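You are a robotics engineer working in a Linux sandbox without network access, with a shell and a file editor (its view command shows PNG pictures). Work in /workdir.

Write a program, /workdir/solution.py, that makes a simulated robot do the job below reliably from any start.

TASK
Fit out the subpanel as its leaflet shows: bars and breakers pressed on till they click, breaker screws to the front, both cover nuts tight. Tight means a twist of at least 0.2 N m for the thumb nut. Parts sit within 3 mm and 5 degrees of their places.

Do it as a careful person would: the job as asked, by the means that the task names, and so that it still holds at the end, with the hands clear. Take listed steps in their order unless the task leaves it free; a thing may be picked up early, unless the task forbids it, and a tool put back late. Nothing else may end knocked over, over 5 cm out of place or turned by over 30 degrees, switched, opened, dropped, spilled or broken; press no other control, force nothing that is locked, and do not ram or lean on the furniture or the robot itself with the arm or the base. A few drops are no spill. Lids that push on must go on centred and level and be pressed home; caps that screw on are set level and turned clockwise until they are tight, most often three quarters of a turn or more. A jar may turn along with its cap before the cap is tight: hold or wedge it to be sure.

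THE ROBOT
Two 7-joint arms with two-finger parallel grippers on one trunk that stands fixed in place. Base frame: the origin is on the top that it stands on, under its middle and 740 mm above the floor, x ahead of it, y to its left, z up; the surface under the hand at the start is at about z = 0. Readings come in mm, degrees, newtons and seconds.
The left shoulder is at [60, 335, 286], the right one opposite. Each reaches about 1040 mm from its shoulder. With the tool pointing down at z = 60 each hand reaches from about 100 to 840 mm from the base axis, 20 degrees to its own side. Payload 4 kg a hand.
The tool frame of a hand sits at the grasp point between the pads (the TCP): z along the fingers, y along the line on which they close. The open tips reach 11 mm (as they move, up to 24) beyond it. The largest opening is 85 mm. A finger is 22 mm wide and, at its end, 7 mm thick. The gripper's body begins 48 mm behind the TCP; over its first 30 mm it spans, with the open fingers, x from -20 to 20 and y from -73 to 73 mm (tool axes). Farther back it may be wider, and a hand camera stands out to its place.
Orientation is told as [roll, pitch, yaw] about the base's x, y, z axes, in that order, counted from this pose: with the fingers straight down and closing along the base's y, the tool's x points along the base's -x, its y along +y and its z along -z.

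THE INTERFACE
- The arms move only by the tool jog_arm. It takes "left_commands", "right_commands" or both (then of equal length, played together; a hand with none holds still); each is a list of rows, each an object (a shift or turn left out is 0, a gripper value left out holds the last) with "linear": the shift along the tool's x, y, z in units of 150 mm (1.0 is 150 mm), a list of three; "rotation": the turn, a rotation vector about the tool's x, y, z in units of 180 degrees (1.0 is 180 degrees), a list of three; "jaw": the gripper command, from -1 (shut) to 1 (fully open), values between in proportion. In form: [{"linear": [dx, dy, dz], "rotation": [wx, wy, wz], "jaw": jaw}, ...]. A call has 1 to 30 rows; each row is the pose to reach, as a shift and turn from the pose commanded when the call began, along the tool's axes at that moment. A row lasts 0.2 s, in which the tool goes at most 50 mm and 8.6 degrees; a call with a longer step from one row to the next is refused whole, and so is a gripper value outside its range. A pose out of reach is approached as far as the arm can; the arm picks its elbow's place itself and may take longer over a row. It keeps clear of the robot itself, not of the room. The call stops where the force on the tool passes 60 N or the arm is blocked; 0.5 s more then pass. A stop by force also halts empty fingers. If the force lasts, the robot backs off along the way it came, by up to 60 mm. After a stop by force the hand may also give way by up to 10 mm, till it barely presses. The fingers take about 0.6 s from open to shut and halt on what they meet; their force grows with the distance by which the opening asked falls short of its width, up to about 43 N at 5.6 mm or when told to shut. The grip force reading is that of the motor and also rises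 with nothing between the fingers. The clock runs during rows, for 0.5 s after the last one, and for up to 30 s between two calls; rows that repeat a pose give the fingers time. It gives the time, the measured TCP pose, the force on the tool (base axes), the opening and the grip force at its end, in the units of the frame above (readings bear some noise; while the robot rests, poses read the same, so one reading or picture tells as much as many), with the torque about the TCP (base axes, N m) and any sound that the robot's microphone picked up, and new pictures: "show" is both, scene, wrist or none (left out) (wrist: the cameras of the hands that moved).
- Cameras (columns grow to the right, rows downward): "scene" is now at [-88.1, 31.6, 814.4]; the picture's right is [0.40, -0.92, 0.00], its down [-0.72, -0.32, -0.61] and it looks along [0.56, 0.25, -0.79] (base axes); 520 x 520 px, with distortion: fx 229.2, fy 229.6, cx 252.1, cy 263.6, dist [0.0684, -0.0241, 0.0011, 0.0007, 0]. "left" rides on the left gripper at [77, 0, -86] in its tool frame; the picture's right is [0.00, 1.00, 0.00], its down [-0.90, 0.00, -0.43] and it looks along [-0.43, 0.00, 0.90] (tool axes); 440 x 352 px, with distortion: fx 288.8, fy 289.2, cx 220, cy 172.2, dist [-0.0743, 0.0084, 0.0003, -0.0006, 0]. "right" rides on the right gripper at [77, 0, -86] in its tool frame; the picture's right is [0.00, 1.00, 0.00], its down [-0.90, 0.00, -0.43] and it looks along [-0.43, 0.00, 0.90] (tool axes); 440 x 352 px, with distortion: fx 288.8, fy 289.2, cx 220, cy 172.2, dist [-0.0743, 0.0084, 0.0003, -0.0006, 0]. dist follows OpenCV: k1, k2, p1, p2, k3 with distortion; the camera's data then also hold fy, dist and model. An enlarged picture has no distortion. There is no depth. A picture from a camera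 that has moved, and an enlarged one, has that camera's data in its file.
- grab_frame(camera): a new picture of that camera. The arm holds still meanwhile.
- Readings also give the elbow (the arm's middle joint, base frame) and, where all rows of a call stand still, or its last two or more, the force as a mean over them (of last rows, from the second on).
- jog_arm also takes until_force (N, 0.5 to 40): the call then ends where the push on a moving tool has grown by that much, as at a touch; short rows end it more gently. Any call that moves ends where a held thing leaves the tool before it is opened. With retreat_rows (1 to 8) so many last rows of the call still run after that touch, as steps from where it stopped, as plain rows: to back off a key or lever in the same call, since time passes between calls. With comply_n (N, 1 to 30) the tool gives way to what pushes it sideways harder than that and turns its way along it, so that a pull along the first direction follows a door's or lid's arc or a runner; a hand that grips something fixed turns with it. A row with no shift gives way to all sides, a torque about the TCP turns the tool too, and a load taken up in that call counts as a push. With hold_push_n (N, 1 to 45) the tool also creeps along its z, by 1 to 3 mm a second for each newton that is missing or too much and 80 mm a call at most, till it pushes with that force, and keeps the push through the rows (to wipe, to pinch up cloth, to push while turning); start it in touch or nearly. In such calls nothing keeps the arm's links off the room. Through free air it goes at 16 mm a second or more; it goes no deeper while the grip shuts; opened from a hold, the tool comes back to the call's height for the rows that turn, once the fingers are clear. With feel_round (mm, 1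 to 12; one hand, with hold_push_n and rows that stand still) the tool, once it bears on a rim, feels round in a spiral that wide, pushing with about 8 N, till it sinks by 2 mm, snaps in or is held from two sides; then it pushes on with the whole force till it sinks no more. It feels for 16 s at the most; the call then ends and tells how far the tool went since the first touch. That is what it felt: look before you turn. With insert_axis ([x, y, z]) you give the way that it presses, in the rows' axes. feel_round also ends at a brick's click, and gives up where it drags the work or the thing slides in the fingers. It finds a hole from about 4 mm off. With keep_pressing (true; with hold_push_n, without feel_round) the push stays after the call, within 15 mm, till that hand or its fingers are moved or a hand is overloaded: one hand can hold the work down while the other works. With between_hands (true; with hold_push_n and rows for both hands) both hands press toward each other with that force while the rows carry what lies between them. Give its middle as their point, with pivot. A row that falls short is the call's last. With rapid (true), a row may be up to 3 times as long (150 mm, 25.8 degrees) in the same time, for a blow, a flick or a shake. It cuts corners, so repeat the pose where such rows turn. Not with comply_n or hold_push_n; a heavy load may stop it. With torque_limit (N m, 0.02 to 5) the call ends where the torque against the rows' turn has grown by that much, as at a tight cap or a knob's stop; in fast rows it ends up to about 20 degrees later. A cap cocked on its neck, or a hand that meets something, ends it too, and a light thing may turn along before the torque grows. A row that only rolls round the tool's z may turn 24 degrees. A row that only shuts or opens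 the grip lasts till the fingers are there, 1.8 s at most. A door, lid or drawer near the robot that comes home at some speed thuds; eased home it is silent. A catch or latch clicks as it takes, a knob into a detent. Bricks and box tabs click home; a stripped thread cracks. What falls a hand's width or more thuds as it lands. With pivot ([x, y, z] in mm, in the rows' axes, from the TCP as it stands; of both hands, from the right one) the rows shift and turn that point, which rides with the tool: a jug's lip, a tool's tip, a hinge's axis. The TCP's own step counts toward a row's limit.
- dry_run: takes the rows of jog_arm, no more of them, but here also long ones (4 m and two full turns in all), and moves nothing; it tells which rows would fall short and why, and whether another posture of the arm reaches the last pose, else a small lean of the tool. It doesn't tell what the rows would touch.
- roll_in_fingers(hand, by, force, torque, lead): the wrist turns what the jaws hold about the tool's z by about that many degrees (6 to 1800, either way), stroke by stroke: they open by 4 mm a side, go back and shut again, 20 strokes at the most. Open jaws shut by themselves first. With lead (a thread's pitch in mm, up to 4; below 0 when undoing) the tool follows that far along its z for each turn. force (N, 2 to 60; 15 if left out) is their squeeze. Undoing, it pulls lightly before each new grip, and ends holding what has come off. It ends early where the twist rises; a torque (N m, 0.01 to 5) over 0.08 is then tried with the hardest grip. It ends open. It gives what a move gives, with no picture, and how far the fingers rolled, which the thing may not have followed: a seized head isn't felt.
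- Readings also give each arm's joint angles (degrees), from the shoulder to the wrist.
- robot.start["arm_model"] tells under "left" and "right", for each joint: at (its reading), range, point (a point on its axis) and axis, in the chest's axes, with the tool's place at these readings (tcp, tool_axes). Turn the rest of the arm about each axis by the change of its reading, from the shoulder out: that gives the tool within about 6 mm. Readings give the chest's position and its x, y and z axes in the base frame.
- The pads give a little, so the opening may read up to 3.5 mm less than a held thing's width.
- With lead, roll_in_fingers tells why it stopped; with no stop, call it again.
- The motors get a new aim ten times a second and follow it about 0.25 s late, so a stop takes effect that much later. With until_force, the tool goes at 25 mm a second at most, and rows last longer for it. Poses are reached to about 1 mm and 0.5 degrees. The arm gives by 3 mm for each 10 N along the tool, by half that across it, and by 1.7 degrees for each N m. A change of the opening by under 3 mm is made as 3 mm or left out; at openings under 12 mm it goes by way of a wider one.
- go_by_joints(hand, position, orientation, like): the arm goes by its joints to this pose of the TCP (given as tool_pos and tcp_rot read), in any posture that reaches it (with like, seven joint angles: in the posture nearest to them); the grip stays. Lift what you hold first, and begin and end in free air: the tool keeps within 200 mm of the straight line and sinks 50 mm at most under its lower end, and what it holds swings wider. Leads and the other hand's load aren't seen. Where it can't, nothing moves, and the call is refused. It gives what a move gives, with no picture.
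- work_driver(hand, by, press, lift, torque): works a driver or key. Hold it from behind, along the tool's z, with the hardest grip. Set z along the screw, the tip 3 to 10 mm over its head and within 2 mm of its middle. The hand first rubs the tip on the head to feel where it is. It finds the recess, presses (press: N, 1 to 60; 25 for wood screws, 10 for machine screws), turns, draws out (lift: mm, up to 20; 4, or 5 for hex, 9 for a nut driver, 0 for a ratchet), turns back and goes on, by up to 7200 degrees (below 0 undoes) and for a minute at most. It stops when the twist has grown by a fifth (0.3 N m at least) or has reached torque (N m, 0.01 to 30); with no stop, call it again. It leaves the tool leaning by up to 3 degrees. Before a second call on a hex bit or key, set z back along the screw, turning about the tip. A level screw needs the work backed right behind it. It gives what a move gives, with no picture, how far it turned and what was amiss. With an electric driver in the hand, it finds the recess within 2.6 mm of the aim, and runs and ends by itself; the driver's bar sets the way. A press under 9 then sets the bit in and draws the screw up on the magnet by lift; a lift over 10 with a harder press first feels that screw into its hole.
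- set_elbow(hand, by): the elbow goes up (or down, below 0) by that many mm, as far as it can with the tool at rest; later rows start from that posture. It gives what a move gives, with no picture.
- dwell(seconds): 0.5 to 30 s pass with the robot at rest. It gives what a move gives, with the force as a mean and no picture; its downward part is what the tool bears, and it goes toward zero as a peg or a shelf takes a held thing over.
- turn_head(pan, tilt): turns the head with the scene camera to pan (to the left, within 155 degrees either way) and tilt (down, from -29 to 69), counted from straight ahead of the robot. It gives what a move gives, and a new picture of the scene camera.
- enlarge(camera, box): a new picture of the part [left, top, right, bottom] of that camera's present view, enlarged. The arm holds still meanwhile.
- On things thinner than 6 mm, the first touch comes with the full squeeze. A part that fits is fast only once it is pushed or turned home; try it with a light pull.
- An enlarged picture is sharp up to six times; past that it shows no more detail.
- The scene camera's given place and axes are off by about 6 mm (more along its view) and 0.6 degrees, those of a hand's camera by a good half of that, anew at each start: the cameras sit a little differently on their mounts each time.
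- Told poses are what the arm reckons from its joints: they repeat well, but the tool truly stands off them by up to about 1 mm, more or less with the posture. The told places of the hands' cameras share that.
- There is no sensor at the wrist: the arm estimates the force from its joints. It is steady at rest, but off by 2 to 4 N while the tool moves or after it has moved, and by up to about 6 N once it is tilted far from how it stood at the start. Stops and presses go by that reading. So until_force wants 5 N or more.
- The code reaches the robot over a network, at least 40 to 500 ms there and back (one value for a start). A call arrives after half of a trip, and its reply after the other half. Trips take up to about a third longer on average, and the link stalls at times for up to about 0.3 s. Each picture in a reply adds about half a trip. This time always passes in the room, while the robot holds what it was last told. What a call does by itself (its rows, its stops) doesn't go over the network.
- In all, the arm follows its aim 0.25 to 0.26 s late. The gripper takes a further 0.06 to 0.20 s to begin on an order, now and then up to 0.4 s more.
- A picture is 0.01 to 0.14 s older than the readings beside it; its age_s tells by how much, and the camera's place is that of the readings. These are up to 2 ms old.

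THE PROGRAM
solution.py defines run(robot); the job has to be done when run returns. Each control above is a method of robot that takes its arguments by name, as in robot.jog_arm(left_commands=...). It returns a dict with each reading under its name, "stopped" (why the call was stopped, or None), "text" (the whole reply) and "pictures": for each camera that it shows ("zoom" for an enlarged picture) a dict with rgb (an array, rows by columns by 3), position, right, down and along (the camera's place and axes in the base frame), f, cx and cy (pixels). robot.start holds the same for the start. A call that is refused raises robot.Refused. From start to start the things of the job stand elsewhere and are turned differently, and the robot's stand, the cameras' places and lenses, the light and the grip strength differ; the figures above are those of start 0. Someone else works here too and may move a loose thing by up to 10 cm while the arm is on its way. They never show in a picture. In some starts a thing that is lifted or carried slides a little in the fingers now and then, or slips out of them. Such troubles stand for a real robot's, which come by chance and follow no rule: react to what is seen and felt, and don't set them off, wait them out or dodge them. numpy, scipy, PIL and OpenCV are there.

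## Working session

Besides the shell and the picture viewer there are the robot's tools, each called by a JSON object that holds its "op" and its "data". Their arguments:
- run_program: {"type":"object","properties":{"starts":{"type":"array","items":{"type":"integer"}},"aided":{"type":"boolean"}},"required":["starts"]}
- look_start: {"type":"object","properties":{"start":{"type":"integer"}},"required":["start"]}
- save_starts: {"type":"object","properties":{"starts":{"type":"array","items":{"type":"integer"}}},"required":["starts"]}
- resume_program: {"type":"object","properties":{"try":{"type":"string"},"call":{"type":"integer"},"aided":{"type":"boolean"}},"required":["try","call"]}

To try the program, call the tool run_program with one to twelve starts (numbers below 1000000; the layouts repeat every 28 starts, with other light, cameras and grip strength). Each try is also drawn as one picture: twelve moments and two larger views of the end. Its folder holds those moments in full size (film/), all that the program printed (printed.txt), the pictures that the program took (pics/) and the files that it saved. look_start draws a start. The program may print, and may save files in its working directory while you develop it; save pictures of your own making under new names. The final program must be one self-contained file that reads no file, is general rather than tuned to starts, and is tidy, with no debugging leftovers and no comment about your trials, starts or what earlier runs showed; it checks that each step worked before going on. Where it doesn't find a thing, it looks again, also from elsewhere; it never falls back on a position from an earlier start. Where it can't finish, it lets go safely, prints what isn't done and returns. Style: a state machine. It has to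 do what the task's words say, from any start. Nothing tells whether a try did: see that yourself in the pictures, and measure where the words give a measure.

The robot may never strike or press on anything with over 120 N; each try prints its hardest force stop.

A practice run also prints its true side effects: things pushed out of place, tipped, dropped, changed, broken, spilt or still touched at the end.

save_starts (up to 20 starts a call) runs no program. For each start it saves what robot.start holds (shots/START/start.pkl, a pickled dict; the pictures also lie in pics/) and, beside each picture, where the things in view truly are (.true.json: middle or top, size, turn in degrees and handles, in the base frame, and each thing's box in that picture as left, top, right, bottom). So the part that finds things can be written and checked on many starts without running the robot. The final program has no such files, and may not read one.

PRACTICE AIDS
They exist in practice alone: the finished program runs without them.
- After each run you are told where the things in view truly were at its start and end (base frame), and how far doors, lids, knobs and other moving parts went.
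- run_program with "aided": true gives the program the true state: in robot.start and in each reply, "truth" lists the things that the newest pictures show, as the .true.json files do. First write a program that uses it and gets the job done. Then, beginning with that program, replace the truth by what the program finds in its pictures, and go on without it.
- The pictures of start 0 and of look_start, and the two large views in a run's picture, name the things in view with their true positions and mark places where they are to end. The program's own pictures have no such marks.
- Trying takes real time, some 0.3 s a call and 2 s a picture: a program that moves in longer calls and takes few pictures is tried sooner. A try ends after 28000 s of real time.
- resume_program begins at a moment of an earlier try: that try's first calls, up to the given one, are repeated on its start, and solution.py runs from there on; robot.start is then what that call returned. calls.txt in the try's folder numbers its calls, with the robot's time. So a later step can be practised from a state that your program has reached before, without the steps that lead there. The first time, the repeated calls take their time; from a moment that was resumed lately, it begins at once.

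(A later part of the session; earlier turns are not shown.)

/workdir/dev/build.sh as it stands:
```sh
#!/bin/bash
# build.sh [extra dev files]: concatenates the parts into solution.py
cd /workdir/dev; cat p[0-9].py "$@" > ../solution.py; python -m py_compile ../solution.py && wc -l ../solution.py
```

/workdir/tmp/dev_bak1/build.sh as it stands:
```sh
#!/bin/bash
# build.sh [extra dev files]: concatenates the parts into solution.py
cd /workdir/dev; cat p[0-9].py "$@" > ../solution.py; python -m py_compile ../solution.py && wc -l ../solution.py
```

```bash
cd /workdir/dev; cat p6.py
```

```text
# ---------------------------------------------------------------- the job

CLEAR = 93.0   # height above all that stands on the table or in the box
PATIENCE = 45  # effort allowed for one step: a choice counts one, a trouble three
ATTEMPTS = 3   # at a seat with one grasp

# Where the camera looks, from how far, and the hand's spin and tilt
LOOKOUTS = [((480, 320, 0), 340, 0, 25), ((260, 260, 0), 420, 0, 0), ((660, 300, 0), 340, 0, 25),
            ((800, 250, 0), 350, 0, 25), ((960, 260, 0), 350, 0, 40)]
CLOSE_LOOKOUTS = [((x, y, 0), 250, 0, tilt) for y in (385, 160)
                  for x, tilt in ((400, 15), (530, 25), (660, 25), (780, 25), (890, 35), (990, 52))]
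SIDE_LOOKOUTS = [((x, 330, 0), 280, 70, 0) for x in (400, 550, 700)] + [((250, 330, 0), 330, 0, -10)]
SIDES_OF_BOX = [(300, 80, 0), (290, 0, 36), (250, 0, 0), (290, -60, 0)]

SLIDES = (0, 4, 8, 12)  # how far a part may have slid down between the pads
# How freely a part may shift and turn in the fingers, along the tool's axes
IN_HAND = {'grommet': (3, 1.5, 3, 0.6, 0.25, 0.6), 'breaker': (3, 1.5, 3, 0.6, 0.25, 0.6), 'bar': (3, 1.5, 3, 0.6, 1.5, 0.6),
           'cover': (3, 1.5, 3, 0.6, 1.5, 0.6), 'nut': (0.15, 1.5, 3, 0.6, 0.25, 0.1)}


class Job:
    """The state machine: each state is a method that returns the next one."""

    def __init__(self, robot):
        self.arm, self.world, self.steps = Arm(robot), None, leaflet()
        self.move = self.held = self.goal = self.lost_at = None
        self.checked, self.unfound = [], Counter()
        self.effort, self.attempt, self.dropped, self.tight = 0, 0, False, False

    def run(self):
        state = self.prepare
        while state:
            try:
                state = state()
            except Trouble as trouble:
                print(f'Trouble in {state.__name__}: {trouble}')
                self.effort += 3
                state = self.recover if self.effort < PATIENCE else self.give_up if self.effort < PATIENCE + 12 else None
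        print('Not done: ' + ', '.join(kind for kind, _ in self.steps) if self.steps else 'The subpanel is fitted out.')

    # ------------------------------------------------------------ helpers

    def above(self, T, mind_leaflets=True):
        """The pose over T in which the hand and its load pass over everything."""
        cloud = hand_points(0, FULL_OPENING)
        if self.held is not None:
            cloud = np.vstack([cloud, apply(self.held, self.move.part.shape.corners())])
        T = raised(T, max(CLEAR - apply(T, cloud)[:, 2].min(), 0))
        if self.world and mind_leaflets:
            T = pose((0, max(4 - self.world.leaflet_gap(apply(T, cloud)), 0), 0)) @ T
        return T

    def rise(self):
        top = self.above(self.arm.aim, False)
        if top[2, 3] > self.arm.aim[2, 3] + 3:
            self.arm.go(top, step=20)

    def travel(self, target, opening=None):
        """Takes the hand over everything to the pose above a target."""
        arm, end = self.arm, self.above(target, False)
        self.rise()
        for attempt in range(3):
            path = [self.above(T) for T in arm.line(arm.aim, end, 35)[:-1]]
            if attempt == 2 or (arm.twisted() and len(path) > 1):
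                arm.untwist()
                path = [self.above(T) for T in arm.line(arm.aim, end, 35)[:-1]]
            arm.go(*path, end, opening=opening)
            if np.abs(arm.tool - end)[:3, 3].max() < 4 and np.abs(turn_of(inv(end) @ arm.tool)).max() < 3:
                return
            arm.aim = arm.tool
        raise Trouble('the arm fell short of its aim')

    def gaze(self, point, distance, spin, tilt, points=None):
        self.travel(self.arm.gazing(np.asarray(point, float), distance, spin, tilt), FULL_OPENING)
        self.arm.call('dwell', seconds=0.5)
        return self.arm.look(points)

    def clearest_lookout(self, part):
        """Of the lookouts on a part that the arm can take up, the one from which least of it is hidden."""
        def drawback(lookout):
            tool = self.above(self.arm.gazing(*lookout))
            eye = (tool @ self.arm.seat)[:3, 3]
            rays = apply(part.pose, outline(part.shape)) - eye
            hidden = cast(self.world.things(part), eye, unit(rays))[0] < np.linalg.norm(rays, axis=1) - 1
            return 8 * hidden.mean() + strain(tool) + lookout[1] / 100

        return min(product([part.middle], (190, 260), (0, -60, 60, -110, 110), (-10, 10, 25, 40, 55)), key=drawback)

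    def needed(self):
        return Counter(kind for kind, _ in self.steps)

    def missing(self):
        return self.needed() - Counter(part.kind for part in self.world.loose)

    def measure_held(self, view):
        """Finds how the part sits in the fingers."""
        arm, part = self.arm, self.move.part
        pads, fits = arm.tool @ pose((0, 0, tip_of(self.move.width) - 7)), []
        for slide in SLIDES:
            slack = IN_HAND[FAMILY[part.kind]] + np.array([0, 0, 0, 0, 0.2 * slide, 0])
            T, support = fit(part.shape, arm.tool @ self.held @ pose(-slide * part.pose[2, :3]), [view],
                             self.world.things(), slack, (3, 2, 1.2, 0.8, 0.6), pads)
            fits.append((support + 0.05 * (slide == 0), T))
        support, T = max(fits, key=lambda result: result[0])
        if support > GONE:
            self.held = inv(arm.tool) @ T

    def holds(self):
        return self.held is not None and abs(self.arm.opening - self.move.width) < 6

    def let_go(self, play):
        """Eases off, opens the fingers a little and tells where that left the part."""
        arm = self.arm
        arm.go(arm.tool)
        left_at, self.held = arm.tool @ self.held, None
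        arm.grip(self.move.width + 2 * play)
        return left_at

    def step_done(self):
        self.world.fitted.append((self.move.part.shape, self.world.box @ self.steps.pop(0)[1]))
        self.effort = 0
        return self.choose

    # ------------------------------------------------------------ finding things

    def prepare(self):
        self.arm.park_right_arm()
        self.arm.untwist()
        return self.find_box

    def find_box(self):
        """Finds the box, and uses it to learn how the camera sits on the hand."""
        for lookout in [((560, 250, 0), 400, 0, 25)] + LOOKOUTS:
            view = self.gaze(*lookout)
            for _, box in Pattern('box').search(view, 1)[:1]:
                middle, corners = apply(box, (0, 0, 20)), apply(box, SHAPES['box'].corners(5))
                result = calibrate([self.gaze(middle, *side, corners) for side in SIDES_OF_BOX], box)
                if result:
                    self.arm.mount, self.world = result[0], World(result[1])
                    return self.survey
        raise Trouble("the box wasn't found")

    def survey(self):
        views = [self.gaze(*lookout) for lookout in LOOKOUTS]
        for view in views:
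            self.world.take_in(view, self.needed())
        self.world.note_leaflets(views)
        return self.search

    def search(self):
        """Looks from more and more places till the parts that are still needed have been found."""
        lookouts = SIDE_LOOKOUTS + CLOSE_LOOKOUTS
        if self.lost_at is not None:
            lookouts = sorted(LOOKOUTS + lookouts, key=lambda lookout: np.linalg.norm(lookout[0] - self.lost_at) - lookout[1])
        for lookout in lookouts:
            if self.missing() - self.unfound:
                self.world.take_in(self.gaze(*lookout), self.needed(), self.dropped)
        self.checked, self.unfound = [], self.missing()
        if self.unfound:
            self.dropped, self.world.mistaken = True, []
        return self.choose

    # ------------------------------------------------------------ picking up

    def choose(self):
        self.effort += 1
        if not self.steps or self.effort > PATIENCE:
            return self.finish
        self.move = self.world.plan(*self.steps[0])
        if self.move is None:
            self.effort += 12
            self.lost_at, self.unfound, self.dropped = self.world.box[:3, 3], Counter(), True
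            self.world.loose = [p for p in self.world.loose if p.kind != self.steps[0][0]]
            raise Trouble(f'no {self.steps[0][0]} was found that can be grasped')
        if self.move.part not in self.checked:
            return self.inspect
        self.checked = []
        return self.stroke if self.move.purpose == 'stroke' else self.grasp

    def inspect(self):
        """Looks at the chosen part and its neighbours from close by."""
        part, world = self.move.part, self.world
        missing, believed, around = self.missing(), part.pose, apply(part.pose, part.shape.corners(50))
        self.lost_at = part.middle
        self.travel(part.pose @ self.move.grasp, FULL_OPENING)
        world.take_in(self.arm.look(around), self.needed(), self.dropped)
        if part.pose is believed and part in world.loose:
            world.take_in(self.gaze(*self.clearest_lookout(part), around), self.needed(), self.dropped)
        if part.pose is believed:
            world.rule_out(part)
        self.checked.append(part)
        return self.search if self.missing() - missing else self.choose

    def grasp(self):
        arm, move, part = self.arm, self.move, self.move.part
        target, pads = part.pose @ move.grasp, (0, 0, tip_of(move.width))
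        self.travel(target, move.opening)
        arm.trim(self.above(target, False), pads, 0.9)
        if arm.shift((0, 0, target[2, 3] - arm.tool[2, 3]), 5, touch=8) and arm.tool[2, 3] > target[2, 3] + 2:
            raise Trouble(f'the fingers met something on the way to the {part.kind}')
        arm.trim(target, pads, 0.9)
        view = arm.look(apply(part.pose, part.shape.corners(6)))
        seen = measure(view, part.kind, part.pose, self.world.things(part))
        if seen.in_sight > 0.25:
            moved = np.linalg.norm(apply(seen.pose @ move.grasp, pads) - apply(target, pads))
            if seen.score < GONE or moved > 3:
                raise Trouble(f'the {part.kind} has moved')
            part.pose = seen.pose
        self.held = inv(arm.tool) @ part.pose
        arm.grip(0)
        self.world.loose.remove(part)
        if not self.holds():
            arm.grip(move.opening)
            raise Trouble(f'the fingers missed the {part.kind}')
        return self.carry

    def stroke(self):
        """Draws a part along the table, or tips it upright, under the finger tips."""
        arm, move, part = self.arm, self.move, self.move.part
        start = part.pose @ move.grasp
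        self.travel(start, 0)
        arm.shift((0, 0, start[2, 3] + 8 - arm.tool[2, 3]), 5, touch=8)
        arm.trim(raised(start, 8), (0, 0, tip_of(0)))
        top = apply(part.pose, part.shape.points)[:, 2].max()
        if not arm.shift((0, 0, -12 - top / 3), 3, touch=6) or arm.tool[2, 3] > start[2, 3] + 5:
            raise Trouble(f'the finger tips missed the {part.kind}')
        arm.shift((0, 0, -2.5), 3)
        arm.shift(move.shift, 2.5)
        part.pose = move.goal
        return self.choose

    def carry(self):
        arm, move = self.arm, self.move
        escape, self.attempt = self.world.escape(move.part), 0
        arm.shift((0, 0, 2), 2)
        if escape.any():
            arm.shift(escape, 2)
        self.travel(move.goal @ inv(self.held))
        self.measure_held(arm.look(apply(arm.tool @ self.held, move.part.shape.corners(15))))
        if not self.holds():
            raise Trouble(f'the {move.part.kind} has slipped')
        return self.align if move.purpose == 'fit' else self.set_down

    # ------------------------------------------------------------ putting down and fitting

    def set_down(self):
        """Puts the part on a free place of the table."""
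        arm, world, move, part = self.arm, self.world, self.move, self.move.part
        wanted, goal = move.goal if move.purpose == 'set down' else part.pose, None
        if part.kind != 'cover':
            places, cost = world.free_places(part, rest_near(part.kind, wanted))
            cost += np.linalg.norm((places - wanted)[:, :2], axis=(1, 2)) / 20
            goal = world.put_down(part, inv(self.held), move.width, places, cost)
        goal = wanted if goal is None else goal
        target = goal @ inv(self.held)
        world.avoid.append(goal[:3, 3])
        self.travel(target)
        arm.go(raised(target, -4), step=4, touch=6)
        if arm.tool[2, 3] > target[2, 3] + 12 and goal is not wanted and self.effort < PATIENCE:
            raise Trouble(f'the {part.kind} met something on its way down')
        world.avoid.pop()
        self.let_go(6)
        part.pose, part.failed = goal, []
        world.loose.append(part)
        return self.choose if self.effort < PATIENCE else self.give_up

    def align(self):
        """Holds the part just over its seat, and measures both in one picture."""
        arm, world, part = self.arm, self.world, self.move.part
        (kind, seat), fitting = self.steps[0], FITTING[FAMILY[part.kind]]
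        if not world.can_fit(kind, seat, inv(self.held)[None], np.array([self.move.width]), 0.5)[0]:
            raise Trouble(f'the {kind} sits badly in the fingers')
        self.goal = world.seated(kind, seat, inv(self.held))
        hover = pose(-4 * world.box[:3, 0] * (kind in CAPS)) @ raised(self.goal @ inv(self.held), fitting.entry + 5)
        if not self.attempt:
            self.travel(hover)
        if arm.go(hover, step=5, touch=8):
            arm.shift((0, 0, 3), 3)
            if arm.tool[2, 3] > hover[2, 3] + 16:
                raise Trouble(f'the {kind} met something over its seat')
        view = arm.look(np.vstack([apply(arm.tool @ self.held, part.shape.corners(8)), apply(self.goal, part.shape.corners(22))]))
        self.measure_held(view)
        if kind != 'nut':
            box, support = fit(SHAPES['box'], world.box, [view], world.things()[1:] + [(part.shape, arm.tool @ self.held)],
                               (2, 2, 0.4, 0.15, 0.15, 0.15), (2.5, 1.5, 1, 0.7), pose(self.goal[:3, 3]))
            self.goal = box @ inv(world.box) @ self.goal if support > 0.4 else self.goal
        target = raised(self.goal @ inv(self.held), fitting.entry + 3)
        if not arm.go(target, step=3, touch=8):
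            arm.trim(target, self.held[:3, 3], 0.45)
        return self.insert

    def insert(self):
        """Lowers the part into its guides, by feel if need be, and presses it home."""
        arm, kind = self.arm, self.move.part.kind
        fitting, unloaded, clicks = FITTING[FAMILY[kind]], arm.force, arm.clicks

        def height():
            return (arm.tool @ self.held - self.goal)[2, 3]

        def home():
            return arm.clicks > clicks if fitting.clicks else height() < fitting.rest + 2.5

        def press():
            line = arm.aim[:3, 3]
            for _ in range(14):
                load, limit = arm.force - unloaded, min(fitting.push, 51 if height() < fitting.guided else 18)
                bottomed = not fitting.clicks and height() < fitting.rest + 1 and load[2] > 0.3 * fitting.push
                if arm.clicks > clicks or bottomed or load[2] > limit or height() < fitting.rest - 5:
                    return
                line = line + 0.3 * load
                arm.press(line, np.clip((limit + 4 - load[2]) / 3.2, 1.5, 8))

        arm.shift((0, 0, fitting.rest - height() - 3), 4, touch=8)
        press()
        strayed = False
        if not home() and height() > fitting.guided:
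            arm.go(arm.tool)
            strayed = arm.feel_for_hole() > 4.5
            if not strayed:
                press()
        if home() and not strayed:
            return self.tighten if kind == 'nut' else self.release
        self.attempt += 1
        arm.go(arm.tool)
        arm.shift((0, 0, fitting.entry + 5 - height()), 4)
        if self.attempt == ATTEMPTS or not self.holds():
            raise Trouble(f"the {kind} won't go home")
        return self.align

    def release(self):
        self.let_go(4.5)
        self.rise()
        return self.step_done if FITTING[FAMILY[self.move.part.kind]].clicks else self.verify

    def tighten(self):
        """Turns the nut down its stud till the twist rises."""
        arm, fitting = self.arm, FITTING['nut']
        if self.held is not None:
            self.let_go(6)
        centred = pose(self.goal[:3, 3] + (0, 0, fitting.rest + 5 + tip_of(self.move.width)), stance(0))
        arm.go(centred, step=5, opening=self.move.width + 12, touch=8)
        arm.trim(centred, within=0.5)
        for _ in range(5):
            stopped = arm.call('roll_in_fingers', hand='left', by=1800, force=15, lead=1.0, torque=0.45)
            arm.aim = arm.tool
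            if stopped:
                break
        self.tight = 'rose to the torque' in (stopped or '')
        arm.grip(self.move.width + 20)
        return self.verify

    def verify(self):
        """Checks in a picture that the part has stayed in its seat."""
        arm, part = self.arm, self.move.part
        self.travel(arm.aim, FULL_OPENING)
        view = arm.look(apply(self.goal, part.shape.corners(20)))
        seen = max((measure(view, part.kind, raised(self.goal, z), self.world.things(), (1, 1, 5, 2, 2, 2))
                    for z in (0, 5)), key=lambda s: s.score)
        miss = (seen.pose - self.goal)[:3, 3]
        seated = seen.score < SEEN or (np.linalg.norm(miss[:2]) < 3.5 and miss[2] < 2.8)
        if seen.score > GONE and seated and (self.tight or part.kind != 'nut'):
            return self.step_done
        self.attempt += 1
        if seen.score > GONE and part.kind == 'nut' and self.attempt <= ATTEMPTS:
            return self.tighten
        if seen.score > GONE:
            part.pose = seen.pose
            self.world.loose.append(part)
        self.lost_at, self.dropped = self.goal[:3, 3], True
        raise Trouble(f"the {part.kind} isn't in its seat")

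    # ------------------------------------------------------------ mending and ending

    def recover(self):
        """Gets clear, puts down what is held, and looks afresh."""
        arm = self.arm
        arm.aim = arm.tool
        if self.move:
            self.move.part.failed.append(self.move.grasp)
        if self.held is not None and not self.holds():
            self.lost_at, self.held, self.dropped = (arm.tool @ self.held)[:3, 3] * (1, 1, 0), None, True
        self.rise()
        self.checked = []
        if self.held is not None:
            return self.set_down
        return self.search if self.world else self.find_box

    def give_up(self):
        self.arm.aim = self.arm.tool
        if self.holds():
            self.rise()
            return self.set_down
        self.held = None
        return self.finish

    def finish(self):
        """Takes the open hand up and away from the work."""
        self.rise()
        self.arm.go(raised(self.arm.aim, max(260 - self.arm.aim[2, 3], 0)), opening=FULL_OPENING)


def run(robot):
    Job(robot).run()
```

{"op": "run_program", "data": {"starts": [0,2,7,8]}}

```text
start 0: the program ran to its end; ended at 639 s after 273 calls; force stops 0; side effects: none; picture: runs/027_start0/film.png
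truly, at the start (base frame, mm): cable grommet middle [610.0, 326.0, 14.0], turned 166.0 degrees; cable grommet middle [665.0, 412.0, 14.0], turned 178.0 degrees; cable grommet middle [610.0, 439.0, 14.0], turned -169.0 degrees; subpanel cover middle [249.0, 231.0, 12.0], turned -92.0 degrees; neutral bar middle [467.0, 355.0, 12.0], turned -176.0 degrees; ground bar middle [622.0, 373.0, 12.0], turned 175.0 degrees; main breaker middle [736.0, 127.0, 34.0], turned -177.0 degrees; red double breaker middle [835.0, 385.0, 34.0], turned -166.0 degrees; yellow breaker middle [912.0, 273.0, 34.0], turned 155.0 degrees; yellow breaker middle [727.0, 325.0, 34.0], turned -178.0 degrees; white breaker middle [978.0, 160.0, 34.0], turned 176.0 degrees; blue breaker middle [799.0, 250.0, 34.0], turned -174.0 degrees; white breaker middle [907.0, 392.0, 34.0], turned -171.0 degrees; yellow breaker middle [824.0, 123.0, 34.0], turned 163.0 degrees; blue breaker middle [979.0, 265.0, 34.0], turned 152.0 degrees; blue breaker middle [923.0, 104.0, 34.0], turned 149.0 degrees
truly, at the end (base frame, mm): cable grommet middle [614.0, 315.0, 14.0], turned -176.0 degrees; cable grommet middle [665.0, 412.0, 14.0], turned 178.0 degrees; cable grommet middle [610.0, 439.0, 14.0], turned -169.0 degrees; subpanel cover middle [249.0, 231.0, 12.0], turned -92.0 degrees; neutral bar middle [615.0, 268.0, 34.0], turned -180.0 degrees; ground bar middle [485.0, 268.0, 34.0], turned 180.0 degrees; main breaker middle [736.0, 127.0, 34.0], turned -177.0 degrees; red double breaker middle [835.0, 385.0, 34.0], turned -166.0 degrees; yellow breaker middle [912.0, 273.0, 34.0], turned 155.0 degrees; yellow breaker middle [727.0, 325.0, 34.0], turned -178.0 degrees; white breaker middle [978.0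, 160.0, 34.0], turned 176.0 degrees; blue breaker middle [799.0, 250.0, 34.0], turned -174.0 degrees; white breaker middle [907.0, 392.0, 34.0], turned -171.0 degrees; yellow breaker middle [824.0, 123.0, 34.0], turned 163.0 degrees; blue breaker middle [979.0, 265.0, 34.0], turned 152.0 degrees; blue breaker middle [923.0, 104.0, 34.0], turned 149.0 degrees
[step 1 call 45 view 11] Trouble in grasp: the fingers met something on the way to the neutral bar
Trouble in carry: stopped in row 4 (left hand): the held thing left the tool; the commanded pose is now the measured one
[drop neutral bar tilt -40 call 80 view 18] Trouble in carry: forced
[drop neutral bar tilt -40 call 95 view 21] Trouble in carry: forced
[drop ground bar tilt -40 call 156 view 32] Trouble in carry: forced
[drop ground bar tilt -40 call 199 view 40] Trouble in carry: forced
[drop ground bar tilt -40 call 238 view 49] Trouble in carry: forced
Not done: main, red, yellow, yellow, white, blue, white, yellow, blue, blue, yellow, blank, cover, nut, nut, grommet, grommet, grommet
robot time 639 real 625 cpu 174 views 55 calls 273

start 2: the program ran to its end; ended at 490 s after 257 calls; force stops 0; side effects: none; picture: runs/027_start2/film.png
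truly, at the start (base frame, mm): cable grommet middle [774.0, 348.0, 14.0], turned -150.0 degrees; cable grommet middle [621.0, 425.0, 14.0], turned -175.0 degrees; cable grommet middle [551.0, 409.0, 14.0], turned -153.0 degrees; subpanel cover middle [251.0, 256.0, 12.0], turned -84.0 degrees; neutral bar middle [488.0, 328.0, 12.0], turned 164.0 degrees; ground bar middle [616.0, 351.0, 12.0], turned 173.0 degrees; main breaker middle [737.0, 108.0, 34.0], turned -178.0 degrees; red double breaker middle [837.0, 378.0, 34.0], turned -166.0 degrees; yellow breaker middle [920.0, 250.0, 34.0], turned 175.0 degrees; yellow breaker middle [729.0, 379.0, 34.0], turned -178.0 degrees; white breaker middle [1021.0, 228.0, 34.0], turned -165.0 degrees; blue breaker middle [764.0, 266.0, 34.0], turned -170.0 degrees; white breaker middle [918.0, 353.0, 34.0], turned 171.0 degrees; yellow breaker middle [822.0, 163.0, 34.0], turned 172.0 degrees; blue breaker middle [1011.0, 135.0, 34.0], turned -150.0 degrees; blue breaker middle [953.0, 125.0, 34.0], turned -179.0 degrees
truly, at the end (base frame, mm): cable grommet middle [774.0, 348.0, 14.0], turned -150.0 degrees; cable grommet middle [621.0, 425.0, 14.0], turned -175.0 degrees; cable grommet middle [551.0, 409.0, 14.0], turned -153.0 degrees; subpanel cover middle [251.0, 256.0, 12.0], turned -84.0 degrees; neutral bar middle [615.0, 268.0, 34.0], turned -180.0 degrees; ground bar middle [485.0, 268.0, 34.0], turned 180.0 degrees; main breaker middle [737.0, 108.0, 34.0], turned -178.0 degrees; red double breaker middle [837.0, 378.0, 34.0], turned -166.0 degrees; yellow breaker middle [920.0, 250.0, 34.0], turned 175.0 degrees; yellow breaker middle [729.0, 379.0, 34.0], turned -178.0 degrees; white breaker middle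 [1021.0, 228.0, 34.0], turned -165.0 degrees; blue breaker middle [764.0, 266.0, 34.0], turned -170.0 degrees; white breaker middle [918.0, 353.0, 34.0], turned 171.0 degrees; yellow breaker middle [822.0, 163.0, 34.0], turned 172.0 degrees; blue breaker middle [1011.0, 135.0, 34.0], turned -150.0 degrees; blue breaker middle [953.0, 125.0, 34.0], turned -179.0 degrees
[drop neutral bar tilt -40 call 55 view 13] Trouble in carry: forced
[step 1 call 60 view 14] Trouble in choose: no neutral bar was found that can be grasped
Trouble in carry: stopped in row 4 (left hand): the held thing left the tool; the commanded pose is now the measured one
[drop neutral bar tilt -40 call 95 view 21] Trouble in carry: forced
[drop ground bar tilt -40 call 150 view 31] Trouble in carry: forced
[drop ground bar tilt -40 call 175 view 36] Trouble in carry: forced
[drop ground bar tilt 40 call 218 view 44] Trouble in carry: forced
Not done: main, red, yellow, yellow, white, blue, white, yellow, blue, blue, yellow, blank, cover, nut, nut, grommet, grommet, grommet
robot time 490 real 478 cpu 107 views 51 calls 257

start 7: the program ran to its end; ended at 554 s after 238 calls; force stops 0; side effects: none; picture: runs/027_start7/film.png
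truly, at the start (base frame, mm): cable grommet middle [690.0, 419.0, 14.0], turned -175.0 degrees; cable grommet middle [525.0, 440.0, 14.0], turned 177.0 degrees; cable grommet middle [621.0, 432.0, 14.0], turned -147.0 degrees; subpanel cover middle [226.0, 261.0, 12.0], turned -87.0 degrees; neutral bar middle [484.0, 358.0, 12.0], turned -173.0 degrees; ground bar middle [638.0, 349.0, 12.0], turned -160.0 degrees; main breaker middle [798.0, 152.0, 34.0], turned -174.0 degrees; red double breaker middle [854.0, 379.0, 34.0], turned 170.0 degrees; yellow breaker middle [901.0, 274.0, 34.0], turned -174.0 degrees; yellow breaker middle [762.0, 400.0, 34.0], turned -160.0 degrees; white breaker middle [964.0, 142.0, 34.0], turned -176.0 degrees; blue breaker middle [772.0, 249.0, 34.0], turned -164.0 degrees; white breaker middle [912.0, 379.0, 34.0], turned 176.0 degrees; yellow breaker middle [860.0, 163.0, 34.0], turned 178.0 degrees; blue breaker middle [1000.0, 245.0, 34.0], turned 165.0 degrees; blue breaker middle [909.0, 174.0, 34.0], turned -180.0 degrees
truly, at the end (base frame, mm): cable grommet middle [690.0, 419.0, 14.0], turned -175.0 degrees; cable grommet middle [525.0, 440.0, 14.0], turned 177.0 degrees; cable grommet middle [621.0, 432.0, 14.0], turned -147.0 degrees; subpanel cover middle [226.0, 261.0, 12.0], turned -87.0 degrees; neutral bar middle [615.0, 268.0, 34.0], turned -180.0 degrees; ground bar middle [485.0, 268.0, 34.0], turned 180.0 degrees; main breaker middle [798.0, 152.0, 34.0], turned -174.0 degrees; red double breaker middle [854.0, 379.0, 34.0], turned 170.0 degrees; yellow breaker middle [901.0, 274.0, 34.0], turned -174.0 degrees; yellow breaker middle [762.0, 400.0, 34.0], turned -160.0 degrees; white breaker middle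 [964.0, 142.0, 34.0], turned -176.0 degrees; blue breaker middle [772.0, 249.0, 34.0], turned -164.0 degrees; white breaker middle [912.0, 379.0, 34.0], turned 176.0 degrees; yellow breaker middle [860.0, 163.0, 34.0], turned 178.0 degrees; blue breaker middle [1000.0, 245.0, 34.0], turned 165.0 degrees; blue breaker middle [909.0, 174.0, 34.0], turned -180.0 degrees
[drop neutral bar tilt -40 call 49 view 12] Trouble in carry: forced
[drop neutral bar tilt -40 call 77 view 17] Trouble in carry: forced
[drop neutral bar tilt -40 call 113 view 23] Trouble in carry: forced
Trouble in carry: stopped in row 4 (left hand): the held thing left the tool; the commanded pose is now the measured one
[drop ground bar tilt -40 call 187 view 38] Trouble in carry: forced
[drop ground bar tilt -40 call 203 view 41] Trouble in carry: forced
Not done: main, red, yellow, yellow, white, blue, white, yellow, blue, blue, yellow, blank, cover, nut, nut, grommet, grommet, grommet
robot time 554 real 520 cpu 117 views 47 calls 238

start 8: the program ran to its end; ended at 633 s after 309 calls; force stops 0; side effects: none; picture: runs/027_start8/film.png
truly, at the start (base frame, mm): cable grommet middle [699.0, 352.0, 14.0], turned -144.0 degrees; cable grommet middle [656.0, 406.0, 14.0], turned -158.0 degrees; cable grommet middle [532.0, 435.0, 14.0], turned -169.0 degrees; subpanel cover middle [269.0, 269.0, 12.0], turned -94.0 degrees; neutral bar middle [467.0, 330.0, 12.0], turned 177.0 degrees; ground bar middle [596.0, 325.0, 12.0], turned 167.0 degrees; main breaker middle [793.0, 152.0, 34.0], turned -171.0 degrees; red double breaker middle [857.0, 381.0, 34.0], turned 171.0 degrees; yellow breaker middle [910.0, 269.0, 34.0], turned -177.0 degrees; yellow breaker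 middle [799.0, 356.0, 34.0], turned -180.0 degrees; white breaker middle [1007.0, 253.0, 34.0], turned 173.0 degrees; blue breaker middle [751.0, 263.0, 34.0], turned -175.0 degrees; white breaker middle [931.0, 400.0, 34.0], turned -178.0 degrees; yellow breaker middle [865.0, 152.0, 34.0], turned 165.0 degrees; blue breaker middle [958.0, 275.0, 34.0], turned -174.0 degrees; blue breaker middle [920.0, 164.0, 34.0], turned 175.0 degrees
truly, at the end (base frame, mm): cable grommet middle [699.0, 352.0, 14.0], turned -144.0 degrees; cable grommet middle [656.0, 406.0, 14.0], turned -158.0 degrees; cable grommet middle [532.0, 435.0, 14.0], turned -169.0 degrees; subpanel cover middle [269.0, 269.0, 12.0], turned -94.0 degrees; neutral bar middle [615.0, 268.0, 34.0], turned 180.0 degrees; ground bar middle [485.0, 268.0, 34.0], turned 180.0 degrees; main breaker middle [793.0, 152.0, 34.0], turned -171.0 degrees; red double breaker middle [857.0, 381.0, 34.0], turned 171.0 degrees; yellow breaker middle [910.0, 269.0, 34.0], turned -177.0 degrees; yellow breaker middle [799.0, 356.0, 34.0], turned -180.0 degrees; white breaker middle [1007.0, 253.0, 34.0], turned 173.0 degrees; blue breaker middle [751.0, 263.0, 34.0], turned -175.0 degrees; white breaker middle [931.0, 400.0, 34.0], turned -178.0 degrees; yellow breaker middle [865.0, 152.0, 34.0], turned 165.0 degrees; blue breaker middle [958.0, 275.0, 34.0], turned -174.0 degrees; blue breaker middle [920.0, 164.0, 34.0], turned 175.0 degrees
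[drop neutral bar tilt -40 call 66 view 15] Trouble in carry: forced
[drop neutral bar tilt -40 call 81 view 18] Trouble in carry: forced
[drop neutral bar tilt -40 call 112 view 23] Trouble in carry: forced
[drop ground bar tilt 40 call 188 view 38] Trouble in carry: forced
[drop ground bar tilt -40 call 243 view 49] Trouble in carry: forced
[drop ground bar tilt -40 call 268 view 54] Trouble in carry: forced
Not done: main, red, yellow, yellow, white, blue, white, yellow, blue, blue, yellow, blank, cover, nut, nut, grommet, grommet, grommet
robot time 632 real 588 cpu 124 views 62 calls 309
```

```bash
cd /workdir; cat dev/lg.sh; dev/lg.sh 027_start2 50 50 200
```

```text
#!/bin/bash
# lg.sh run firstcall nlines [width]: log excerpt from a call number on
f=/workdir/runs/$1/log.txt; n=$(awk -v c=$2 '$1+0>=c && $2 ~ /^t=/ {print NR; exit}' $f)
sed -n "$n,$((n+$3))p" $f | grep -v "dwel\|^   look" | sed 's/ e=\[[^]]*\]//; s/ j=\[[^]]*\]//; s/stops so far.*//; s/  */ /g; s/\[ /[/g' | cut -c1-${4:-170}
 50 t=112 jog_3 p=[469. 333.1 43.9] s=-16 l=[-3. -10.] F=[3.4 -1. -2.1] w=8.9 g=47.4 
 51 t=113 jog_2 p=[469.1 334.3 43.6] s=-16 l=[-3. -10.] F=[3.3 -1.9 -2.4] w=8.9 g=48.2 
 52 t=115 jog_4 p=[468.4 334. 77. ] s=-16 l=[-3. -10.] F=[1.2 -0.5 -1.5] w=8.9 g=47.7 
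 53 t=117 jog_7 p=[469.9 342.1 77.5] s=-10 l=[-40. -1.] F=[1.1 10.1 -2.7] w=11.1 g=47.1 
 54 t=119 jog_2 p=[472.2 346.9 80.2] s=-10 l=[-40. -2.] F=[2.6 -1.4 -3.1] w=21.1 g=0.1 left hand out of reach, approached as far as the arm can: row 1 (row 1: the arm can't take that pose from this po
 55 t=120 jog_2 p=[472.3 347.1 80.1] s=-10 l=[-40. -2.] F=[2.6 -1.4 -3.1] w=21.1 g=0.0 
FORCED DROP neutral bar tilt -40
recover [neutral bar #1] t=120 effort=3
 56 t=122 jog_5 p=[469. 333.7 141.3] s=-10 l=[-39. -2.] F=[3.1 -0.4 -1.8] w=21.1 g=0.1 
search [neutral bar #1] t=122 effort=3
 57 t=124 jog_8 p=[447.7 306.5 226.3] s=0 l=[-0. -25.] F=[3.1 -0.5 1.5] w=85.1 g=0.1 
 58 t=125 jog_2 p=[449.7 318.1 229.3] s=0 l=[0. -25.] F=[2.9 -0.1 0.9] w=85.1 g=0.1 
 take_in v014_search 4.7s fallen=True new ['neutral bar [487. 324. 4.] 176 up1.0 s0.57'] gone [] missing {}
choose [neutral bar #1] t=126 effort=3
 TROUBLE no neutral bar was found that can be grasped
recover [neutral bar #1] t=126 effort=19
search [neutral bar #1] t=126 effort=19
 61 t=132 jog_2 p=[450.3 318.9 229.2] s=-0 l=[-0. -25.] F=[1.4 0.4 1. ] w=85.1 g=0.1 
 take_in v015_search 5.1s fallen=True new ['neutral bar [487. 325. 0.] -5 up1.0 s0.58'] gone [] missing {}
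choose [neutral bar #1] t=134 effort=19
 plan stroke neutral bar [487.1 324.6 0. ] yaw -5 w 0/0 spin 90 lean [0. -0.] to [487.1 357.7]
inspect [neutral bar #1] t=134 effort=20
 64 t=143 jog_16 p=[487.1 323.9 116.8] s=90 l=[-0. -0.] F=[2.7 0.2 -1.1] w=85.1 g=0.0 
 confirm neutral bar [487.1 324.6] -> neutral bar score 0.77 sight 1.00 moved [-0.3 0.1 -0. ][-0.2 0. 0.1] True 
 take_in v016_inspect 0.6s fallen=True new [] gone [] missing {}
choose [neutral bar #1] t=143 effort=20
 plan stroke neutral bar [486.9 324.7 -0. ] yaw -4 w 0/0 spin 90 lean [-0. -0.] to [486.9 357.6]
stroke [neutral bar #1] t=143 effort=21
 66 t=146 jog_2 p=[487. 323.9 117. ] s=90 l=[-0. -0.] F=[2.7 0.1 -1.1] w=0.0 g=37.9 
 67 t=149 jog_14T p=[486.6 323.8 54.2] s=90 l=[-0. -0.] F=[3.1 -0.9 -0.4] w=0.0 g=37.6 
 68 t=150 jog_2T p=[487.2 324.3 54.7] s=90 l=[0. -0.] F=[2.7 0. 0.2] w=0.0 g=37.6 
 69 t=152 jog_8T p=[487.2 324.6 47.2] s=90 l=[-0. -0.] F=[3.1 0.6 -1.7] w=0.0 g=37.9 TOUCH 
 70 t=153 jog_2 p=[487.3 324.7 47.1] s=90 l=[0. -0.] F=[2.1 0.4 2.8] w=0.0 g=37.9 
 71 t=156 jog_15 p=[487.8 356.4 47. ] s=90 l=[-0. -0.] F=[4.1 -1.8 5. ] w=0.0 g=37.9 
choose [neutral bar #1] t=156 effort=21
 plan fit neutral bar [486.9 357.6 -0.1] yaw -4 w 15/23 spin -4 lean [-0.2 0. ] to [615.9 266.6]
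inspect [neutral bar #1] t=156 effort=22
 72 t=158 jog_5 p=[487.3 357.3 117.3] s=90 l=[0. -0.] F=[3. 0.8 -2.4] w=0.0 g=38.0 
 73 t=161 jog_13 p=[486.4 357.7 117.1] s=-4 l=[0. 0.] F=[3.3 0.6 -1.8] w=85.1 g=0.1 
 confirm neutral bar [486.9 357.6] -> neutral bar score 0.40 sight 1.00 moved [22.1 -0.5 18.7][-2.7 -21.2 1. ] True 
 take_in v017_inspect 5.1s fallen=True new [] gone [] missing {}
choose [neutral bar #1] t=161 effort=22
 plan fit neutral bar [486.7 356.7 0.1] yaw -4 w 15/23 spin -4 lean [-0. 0.] to [615.9 266.6]
grasp [neutral bar #1] t=161 effort=23
 75 t=168 jog_2 p=[487.3 356.7 117. ] s=-4 l=[0. 0.] F=[3.5 -0.1 -0.9] w=23.3 g=0.0 
```

```bash
cd /workdir; dev/lg.sh 027_start0 38 36 200; cat dev/d1.py | head -90
```

```text
 take_in v006_survey 8.9s fallen=False new ['ground bar [621. 372. 0.] -5 up1.0 s0.87', 'nut [376. 344. -0.] 0 up1.0 s0.85', 'nut [462. 406. -0.] 0 up1.0 s0.85', 'grommet [665. 412. -0.] -0 up1.0 s0.8
 take_in v007_survey 7.1s fallen=False new ['cover [248. 230. 0.] 89 up1.0 s0.91', 'grommet [368. 261. 0.] -88 up1.0 s0.63'] gone [] missing {'main': 1, 'red': 1, 'yellow': 4, 'white': 2, 'blue': 3, '
 confirm nut [462.4 408.2] -> nut score 0.76 sight 1.00 moved [-0.5 -3.5 -0. ][-0. -0. -0.1] True 
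 take_in v008_survey 7.7s fallen=False new ['yellow [824. 122. -0.] -17 up1.0 s0.89', 'blue [798. 249. 0.] 6 up1.0 s0.85', 'yellow [726. 324. 0.] 2 up1.0 s0.78', 'main [736. 125. -0.] 4 up1.0 s0.70'] 
 take_in v009_survey 5.6s fallen=False new ['blue [978. 265. -0.] -28 up1.0 s0.91', 'blue [923. 103. 0.] -30 up1.0 s0.88', 'white [905. 391. -0.] 9 up1.0 s0.86', 'yellow [911. 272. 0.] -24 up1.0 s0.86
 take_in v010_survey 2.2s fallen=False new ['yellow [982. 388. -0.] 16 up1.0 s0.87'] gone [] missing {}
search [grommet #1] t=69 effort=0
choose [neutral bar #1] t=69 effort=0
 plan fit neutral bar [465.3 353.1 -0. ] yaw 4 w 15/23 spin 4 lean [-0.7 10. ] to [613.8 267.3]
inspect [neutral bar #1] t=69 effort=1
 40 t=102 jog_14 p=[467. 354.2 120.5] s=4 l=[-0. 10.] F=[2.2 -1.5 -0.2] w=85.1 g=0.1 
 confirm neutral bar [465.3 353.1] -> neutral bar score 0.63 sight 1.00 moved [0.6 0.6 0.2][0. 0. 0.1] True 
 take_in v011_inspect 1.1s fallen=False new [] gone [] missing {}
choose [neutral bar #1] t=102 effort=1
 plan fit neutral bar [465.8 353.8 0.2] yaw 4 w 15/23 spin 4 lean [-0.7 10. ] to [613.8 267.3]
grasp [neutral bar #1] t=102 effort=2
 42 t=106 jog_2 p=[467.8 354.5 119.9] s=4 l=[-0. 10.] F=[1.5 -1.5 1.2] w=23.8 g=0.2 
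 43 t=107 jog_2T p=[467.5 354.8 118.9] s=4 l=[-0. 10.] F=[-0.4 1. 0.7] w=23.8 g=0.0 
 44 t=108 jog_2T p=[468.1 353.6 118.6] s=4 l=[-0. 10.] F=[0.4 -0.5 1.2] w=23.8 g=0.1 
 45 t=113 jog_20T p=[468.3 353.5 41.8] s=4 l=[-0. 10.] F=[1.6 -0.8 3. ] w=23.8 g=0.0 TOUCH 
 TROUBLE the fingers met something on the way to the neutral bar
recover [neutral bar #1] t=113 effort=5
 46 t=114 jog_5 p=[468.3 353.9 118.7] s=4 l=[-0. 10.] F=[1.6 1.2 0.5] w=23.8 g=0.1 
search [neutral bar #1] t=114 effort=5
choose [neutral bar #1] t=114 effort=5
 plan fit neutral bar [465.8 353.8 0.2] yaw 4 w 15/23 spin 4 lean [0.3 -5. ] to [613.8 267.3]
inspect [neutral bar #1] t=114 effort=6
 47 t=116 jog_3 p=[464.4 353.9 118.3] s=4 l=[0. -5.] F=[1.2 1.4 0.2] w=85.1 g=0.1 
 confirm neutral bar [465.8 353.8] -> neutral bar score 0.23 sight 1.00 moved [-15.2 -1.1 -0.2][0. -0. 2.] False REMOVED
 take_in v012_inspect 1.3s fallen=False new ['neutral bar [500. 330. 0.] 3 up1.0 s0.62'] gone ['neutral bar [466. 354. 0.] 4 up1.0 s0.23'] missing {}
choose [neutral bar #1] t=116 effort=6
 plan stroke neutral bar [500.1 330.4 0.2] yaw 3 w 0/0 spin 90 lean [0. -0.] to [500. 357.9]
inspect [neutral bar #1] t=116 effort=7


# ================================================================ development logging
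import pickle, time as _time
np.set_printoptions(suppress=True,linewidth=220,precision=1)
T0=_time.time(); LOG=open('log.txt','w'); DEV=SimpleNamespace(n=0,state='',view=None,items=[],calls=0,t=0,job=None)
def L(*a): print(*a,file=LOG,flush=True)
def P(T): return f'{T[:3,3].round(1)}{turn_of(T).round(1)}'
def KIND(s): return next((k for k in SHAPES if SHAPES[k] is s),'?')
def _flush():
    v=DEV.view
    if v is None: return
    k=1.5; im=cv2.resize(v.rgb.clip(0,255).astype(np.uint8),None,fx=k,fy=k,interpolation=cv2.INTER_CUBIC)
    for kind,T in DEV.items[-14:]:
        p=v.project(apply(T,SHAPES[kind].points)); d,_=cast([(SHAPES[kind],T)]+v.hand,v.origin,v.rays(p))
        for q in p[(d>np.linalg.norm(apply(T,SHAPES[kind].points)-v.origin,axis=1)-.5)&v.shows(p)]: cv2.circle(im,tuple(np.int32(((q+.5)*k-.5)*8)),5,(0,255,0),-1,cv2.LINE_AA,3)
    cv2.imwrite(v.name+'.jpg',im[...,::-1]); DEV.view=None
_look=Arm.look
def look(self,points=None):
    _flush(); v=_look(self,points); DEV.calls+=1; DEV.n+=1; v.name=f'v{DEV.n:03d}_{DEV.state}'; DEV.view,DEV.items=v,[]; j=DEV.job
    L(f'   look {v.name} f={v.focal:.0f} call {DEV.calls}')
    w=j.world
    pickle.dump(dict(view=v.__dict__|dict(hand=None,rgb=cv2.imencode('.png',v.rgb.astype(np.uint8))[1]),tool=self.tool,opening=self.opening,held=j.held,goal=j.goal,
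       move=j.move and j.move._replace(part=(j.move.part.kind,j.move.part.pose))._asdict(),nsteps=len(j.steps),
       world=w and dict(box=w.box,loose=[(p.kind,p.pose,p.score) for p in w.loose],fitted=[(KIND(s),T) for s,T in w.fitted],foot=w.leaflet_foot)),open(v.name+'.pkl','wb'))
    return v
Arm.look=look
_call=Arm.call
def call(self,name,aim=None,**k):
    if _time.time()-T0>3300 or DEV.calls>1500: raise SystemExit('watchdog')
    r=_call(self,name,aim,**k); DEV.calls+=1; y=self.reply; DEV.t=y['time']
    extra=' | '.join(l for l in y['text'].split('\n') if l.startswith(('heard','stops','fingers','strokes')) or 'short' in l)
    s,l=spin_and_lean(self.tool)
    L(f"   {DEV.calls} t={y['time']:.0f} {name[:4]}{len(k.get('left_commands',[])) or ''}{'T' if 'until_force' in k else ''} p={self.tool[:3,3]} s={s:.0f} l={l.round()} e={(self.tool-self.aim)[:3,3]} F={self.force} w={self.opening} g={y['left_gripper_force']} j={np.round(y['left_joint angles']).astype(int).tolist()}",(r or '')[:110] if r and 'as was asked' not in r else 'TOUCH' if r else '',extra[:200])
    return r
Arm.call=call
_confirm=World.confirm
def confirm(self,view,part,fallen):
    T,kind=part.pose,part.kind; DEV.last=None; r=_confirm(self,view,part,fallen); shown=r; r=part.pose is not T
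    if DEV.last and (not r or DEV.state=='inspect' and part is DEV.job.move.part or np.abs(part.pose-T).max()>2.5 or kind!=part.kind):
        L(f'     confirm {kind} {T[:2,3]} -> {DEV.last.kind} score {DEV.last.score:.2f} sight {DEV.last.in_sight:.2f} moved {P(inv(T)@DEV.last.pose)}',r,'' if part in self.loose else 'REMOVED')
    if r and view is DEV.view: DEV.items.append((part.kind,part.pose))
    return shown
World.confirm=confirm
_take=World.take_in
def take_in(self,view,needed,fallen=False):
    old={p:(p.kind,p.pose) for p in self.loose}; t=_time.process_time(); _take(self,view,needed,fallen)
    D=lambda p:f'{p.kind} {p.pose[:3,3].round()} {yaw_of(p.pose):.0f} up{p.pose[2,2]:.1f} s{p.score:.2f}'
    new=[p for p in self.loose if p not in old or np.abs(p.pose-old[p][1]).max()>4]
    L(f'     take_in {view.name} {_time.process_time()-t:.1f}s fallen={fallen} new',[D(p) for p in new],'gone',[D(p) for p in old if p not in self.loose],'missing',dict(needed-Counter(p.kind for p in self.loose)))
    if view is DEV.view: DEV.items+=[(p.kind,p.pose) for p in new]
World.take_in=take_in
_measure=measure
def measure(view,kind,T,others,slack=None):
    r=DEV.last=_measure(view,kind,T,others,slack); DEV.all.append(r)
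    if DEV.state in('grasp','verify'): L(f'     measure {kind} score {r.score:.2f} sight {r.in_sight:.2f} moved {P(inv(T)@r.pose)}'); DEV.items.append((kind,r.pose))
    return r
DEV.all=[]; DEV.sup=[]
_mh=Job.measure_held
def measure_held(self,view):
    h=self.held; DEV.sup=[]; _mh(self,view)
    L(f'     held {self.move.part.kind} change {P(inv(h)@self.held)} supports {np.round(DEV.sup,2).tolist()}'); DEV.items.append((self.move.part.kind,self.arm.tool@self.held))
Job.measure_held=measure_held
_fit=fit
def fit(shape,T,*a,**k):
    r=_fit(shape,T,*a,**k); DEV.sup.append(r[1])
    if shape is SHAPES['box']: L(f'     box support {r[1]:.2f} change {P(inv(T)@r[0])}'); DEV.items.append(('box',r[0]))
    return r
def _wrap(name):
    f=getattr(Job,name)
    def g(self):
        DEV.state,DEV.job=name,self; m=self.move
        L(f'{name} [{self.steps[0][0] if self.steps else ""} #{21-len(self.steps)}] t={DEV.t:.0f} effort={self.effort}')
        if name=='insert': L('     start',P(inv(self.goal)@self.arm.tool@self.held))
        try: r=f(self)
        except Trouble as e: L('  TROUBLE',e); print(f'[step {21-len(self.steps)} call {DEV.calls} view {DEV.n}]',end=' '); raise
        if name=='insert' and self.held is not None: L('     end',P(inv(self.goal)@self.arm.tool@self.held))
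        if name=='find_box': L('     mount',P(self.arm.mount),'box',P(self.world.box))
        if name=='choose' and self.steps: m=self.move; s,l=spin_and_lean(m.part.pose@m.grasp); L(f'     plan {m.purpose} {m.part.kind} {m.part.pose[:3,3]} yaw {yaw_of(m.part.pose):.0f} w {m.width:.0f}/{m.opening:.0f} spin {s:.0f} lean {l} to {m.goal[:2,3]}')
        return r
    g.__name__=name; setattr(Job,name,g)
for _n in 'prepare find_box survey search choose inspect grasp stroke carry set_down align insert release tighten verify recover give_up finish'.split(): _wrap(_n)
def run(robot):
    t=_time.time(); DEV.calls=2
    try: Job(robot).run()
    finally: _flush(); print(f'robot time {DEV.t:.0f} real {_time.time()-t:.0f} cpu {_time.process_time():.0f} views {DEV.n} calls {DEV.calls}')
```

```bash
cd /workdir; cp dev/p*.py bak/; dev/build.sh d1.py
```

```text
1821 ../solution.py
```

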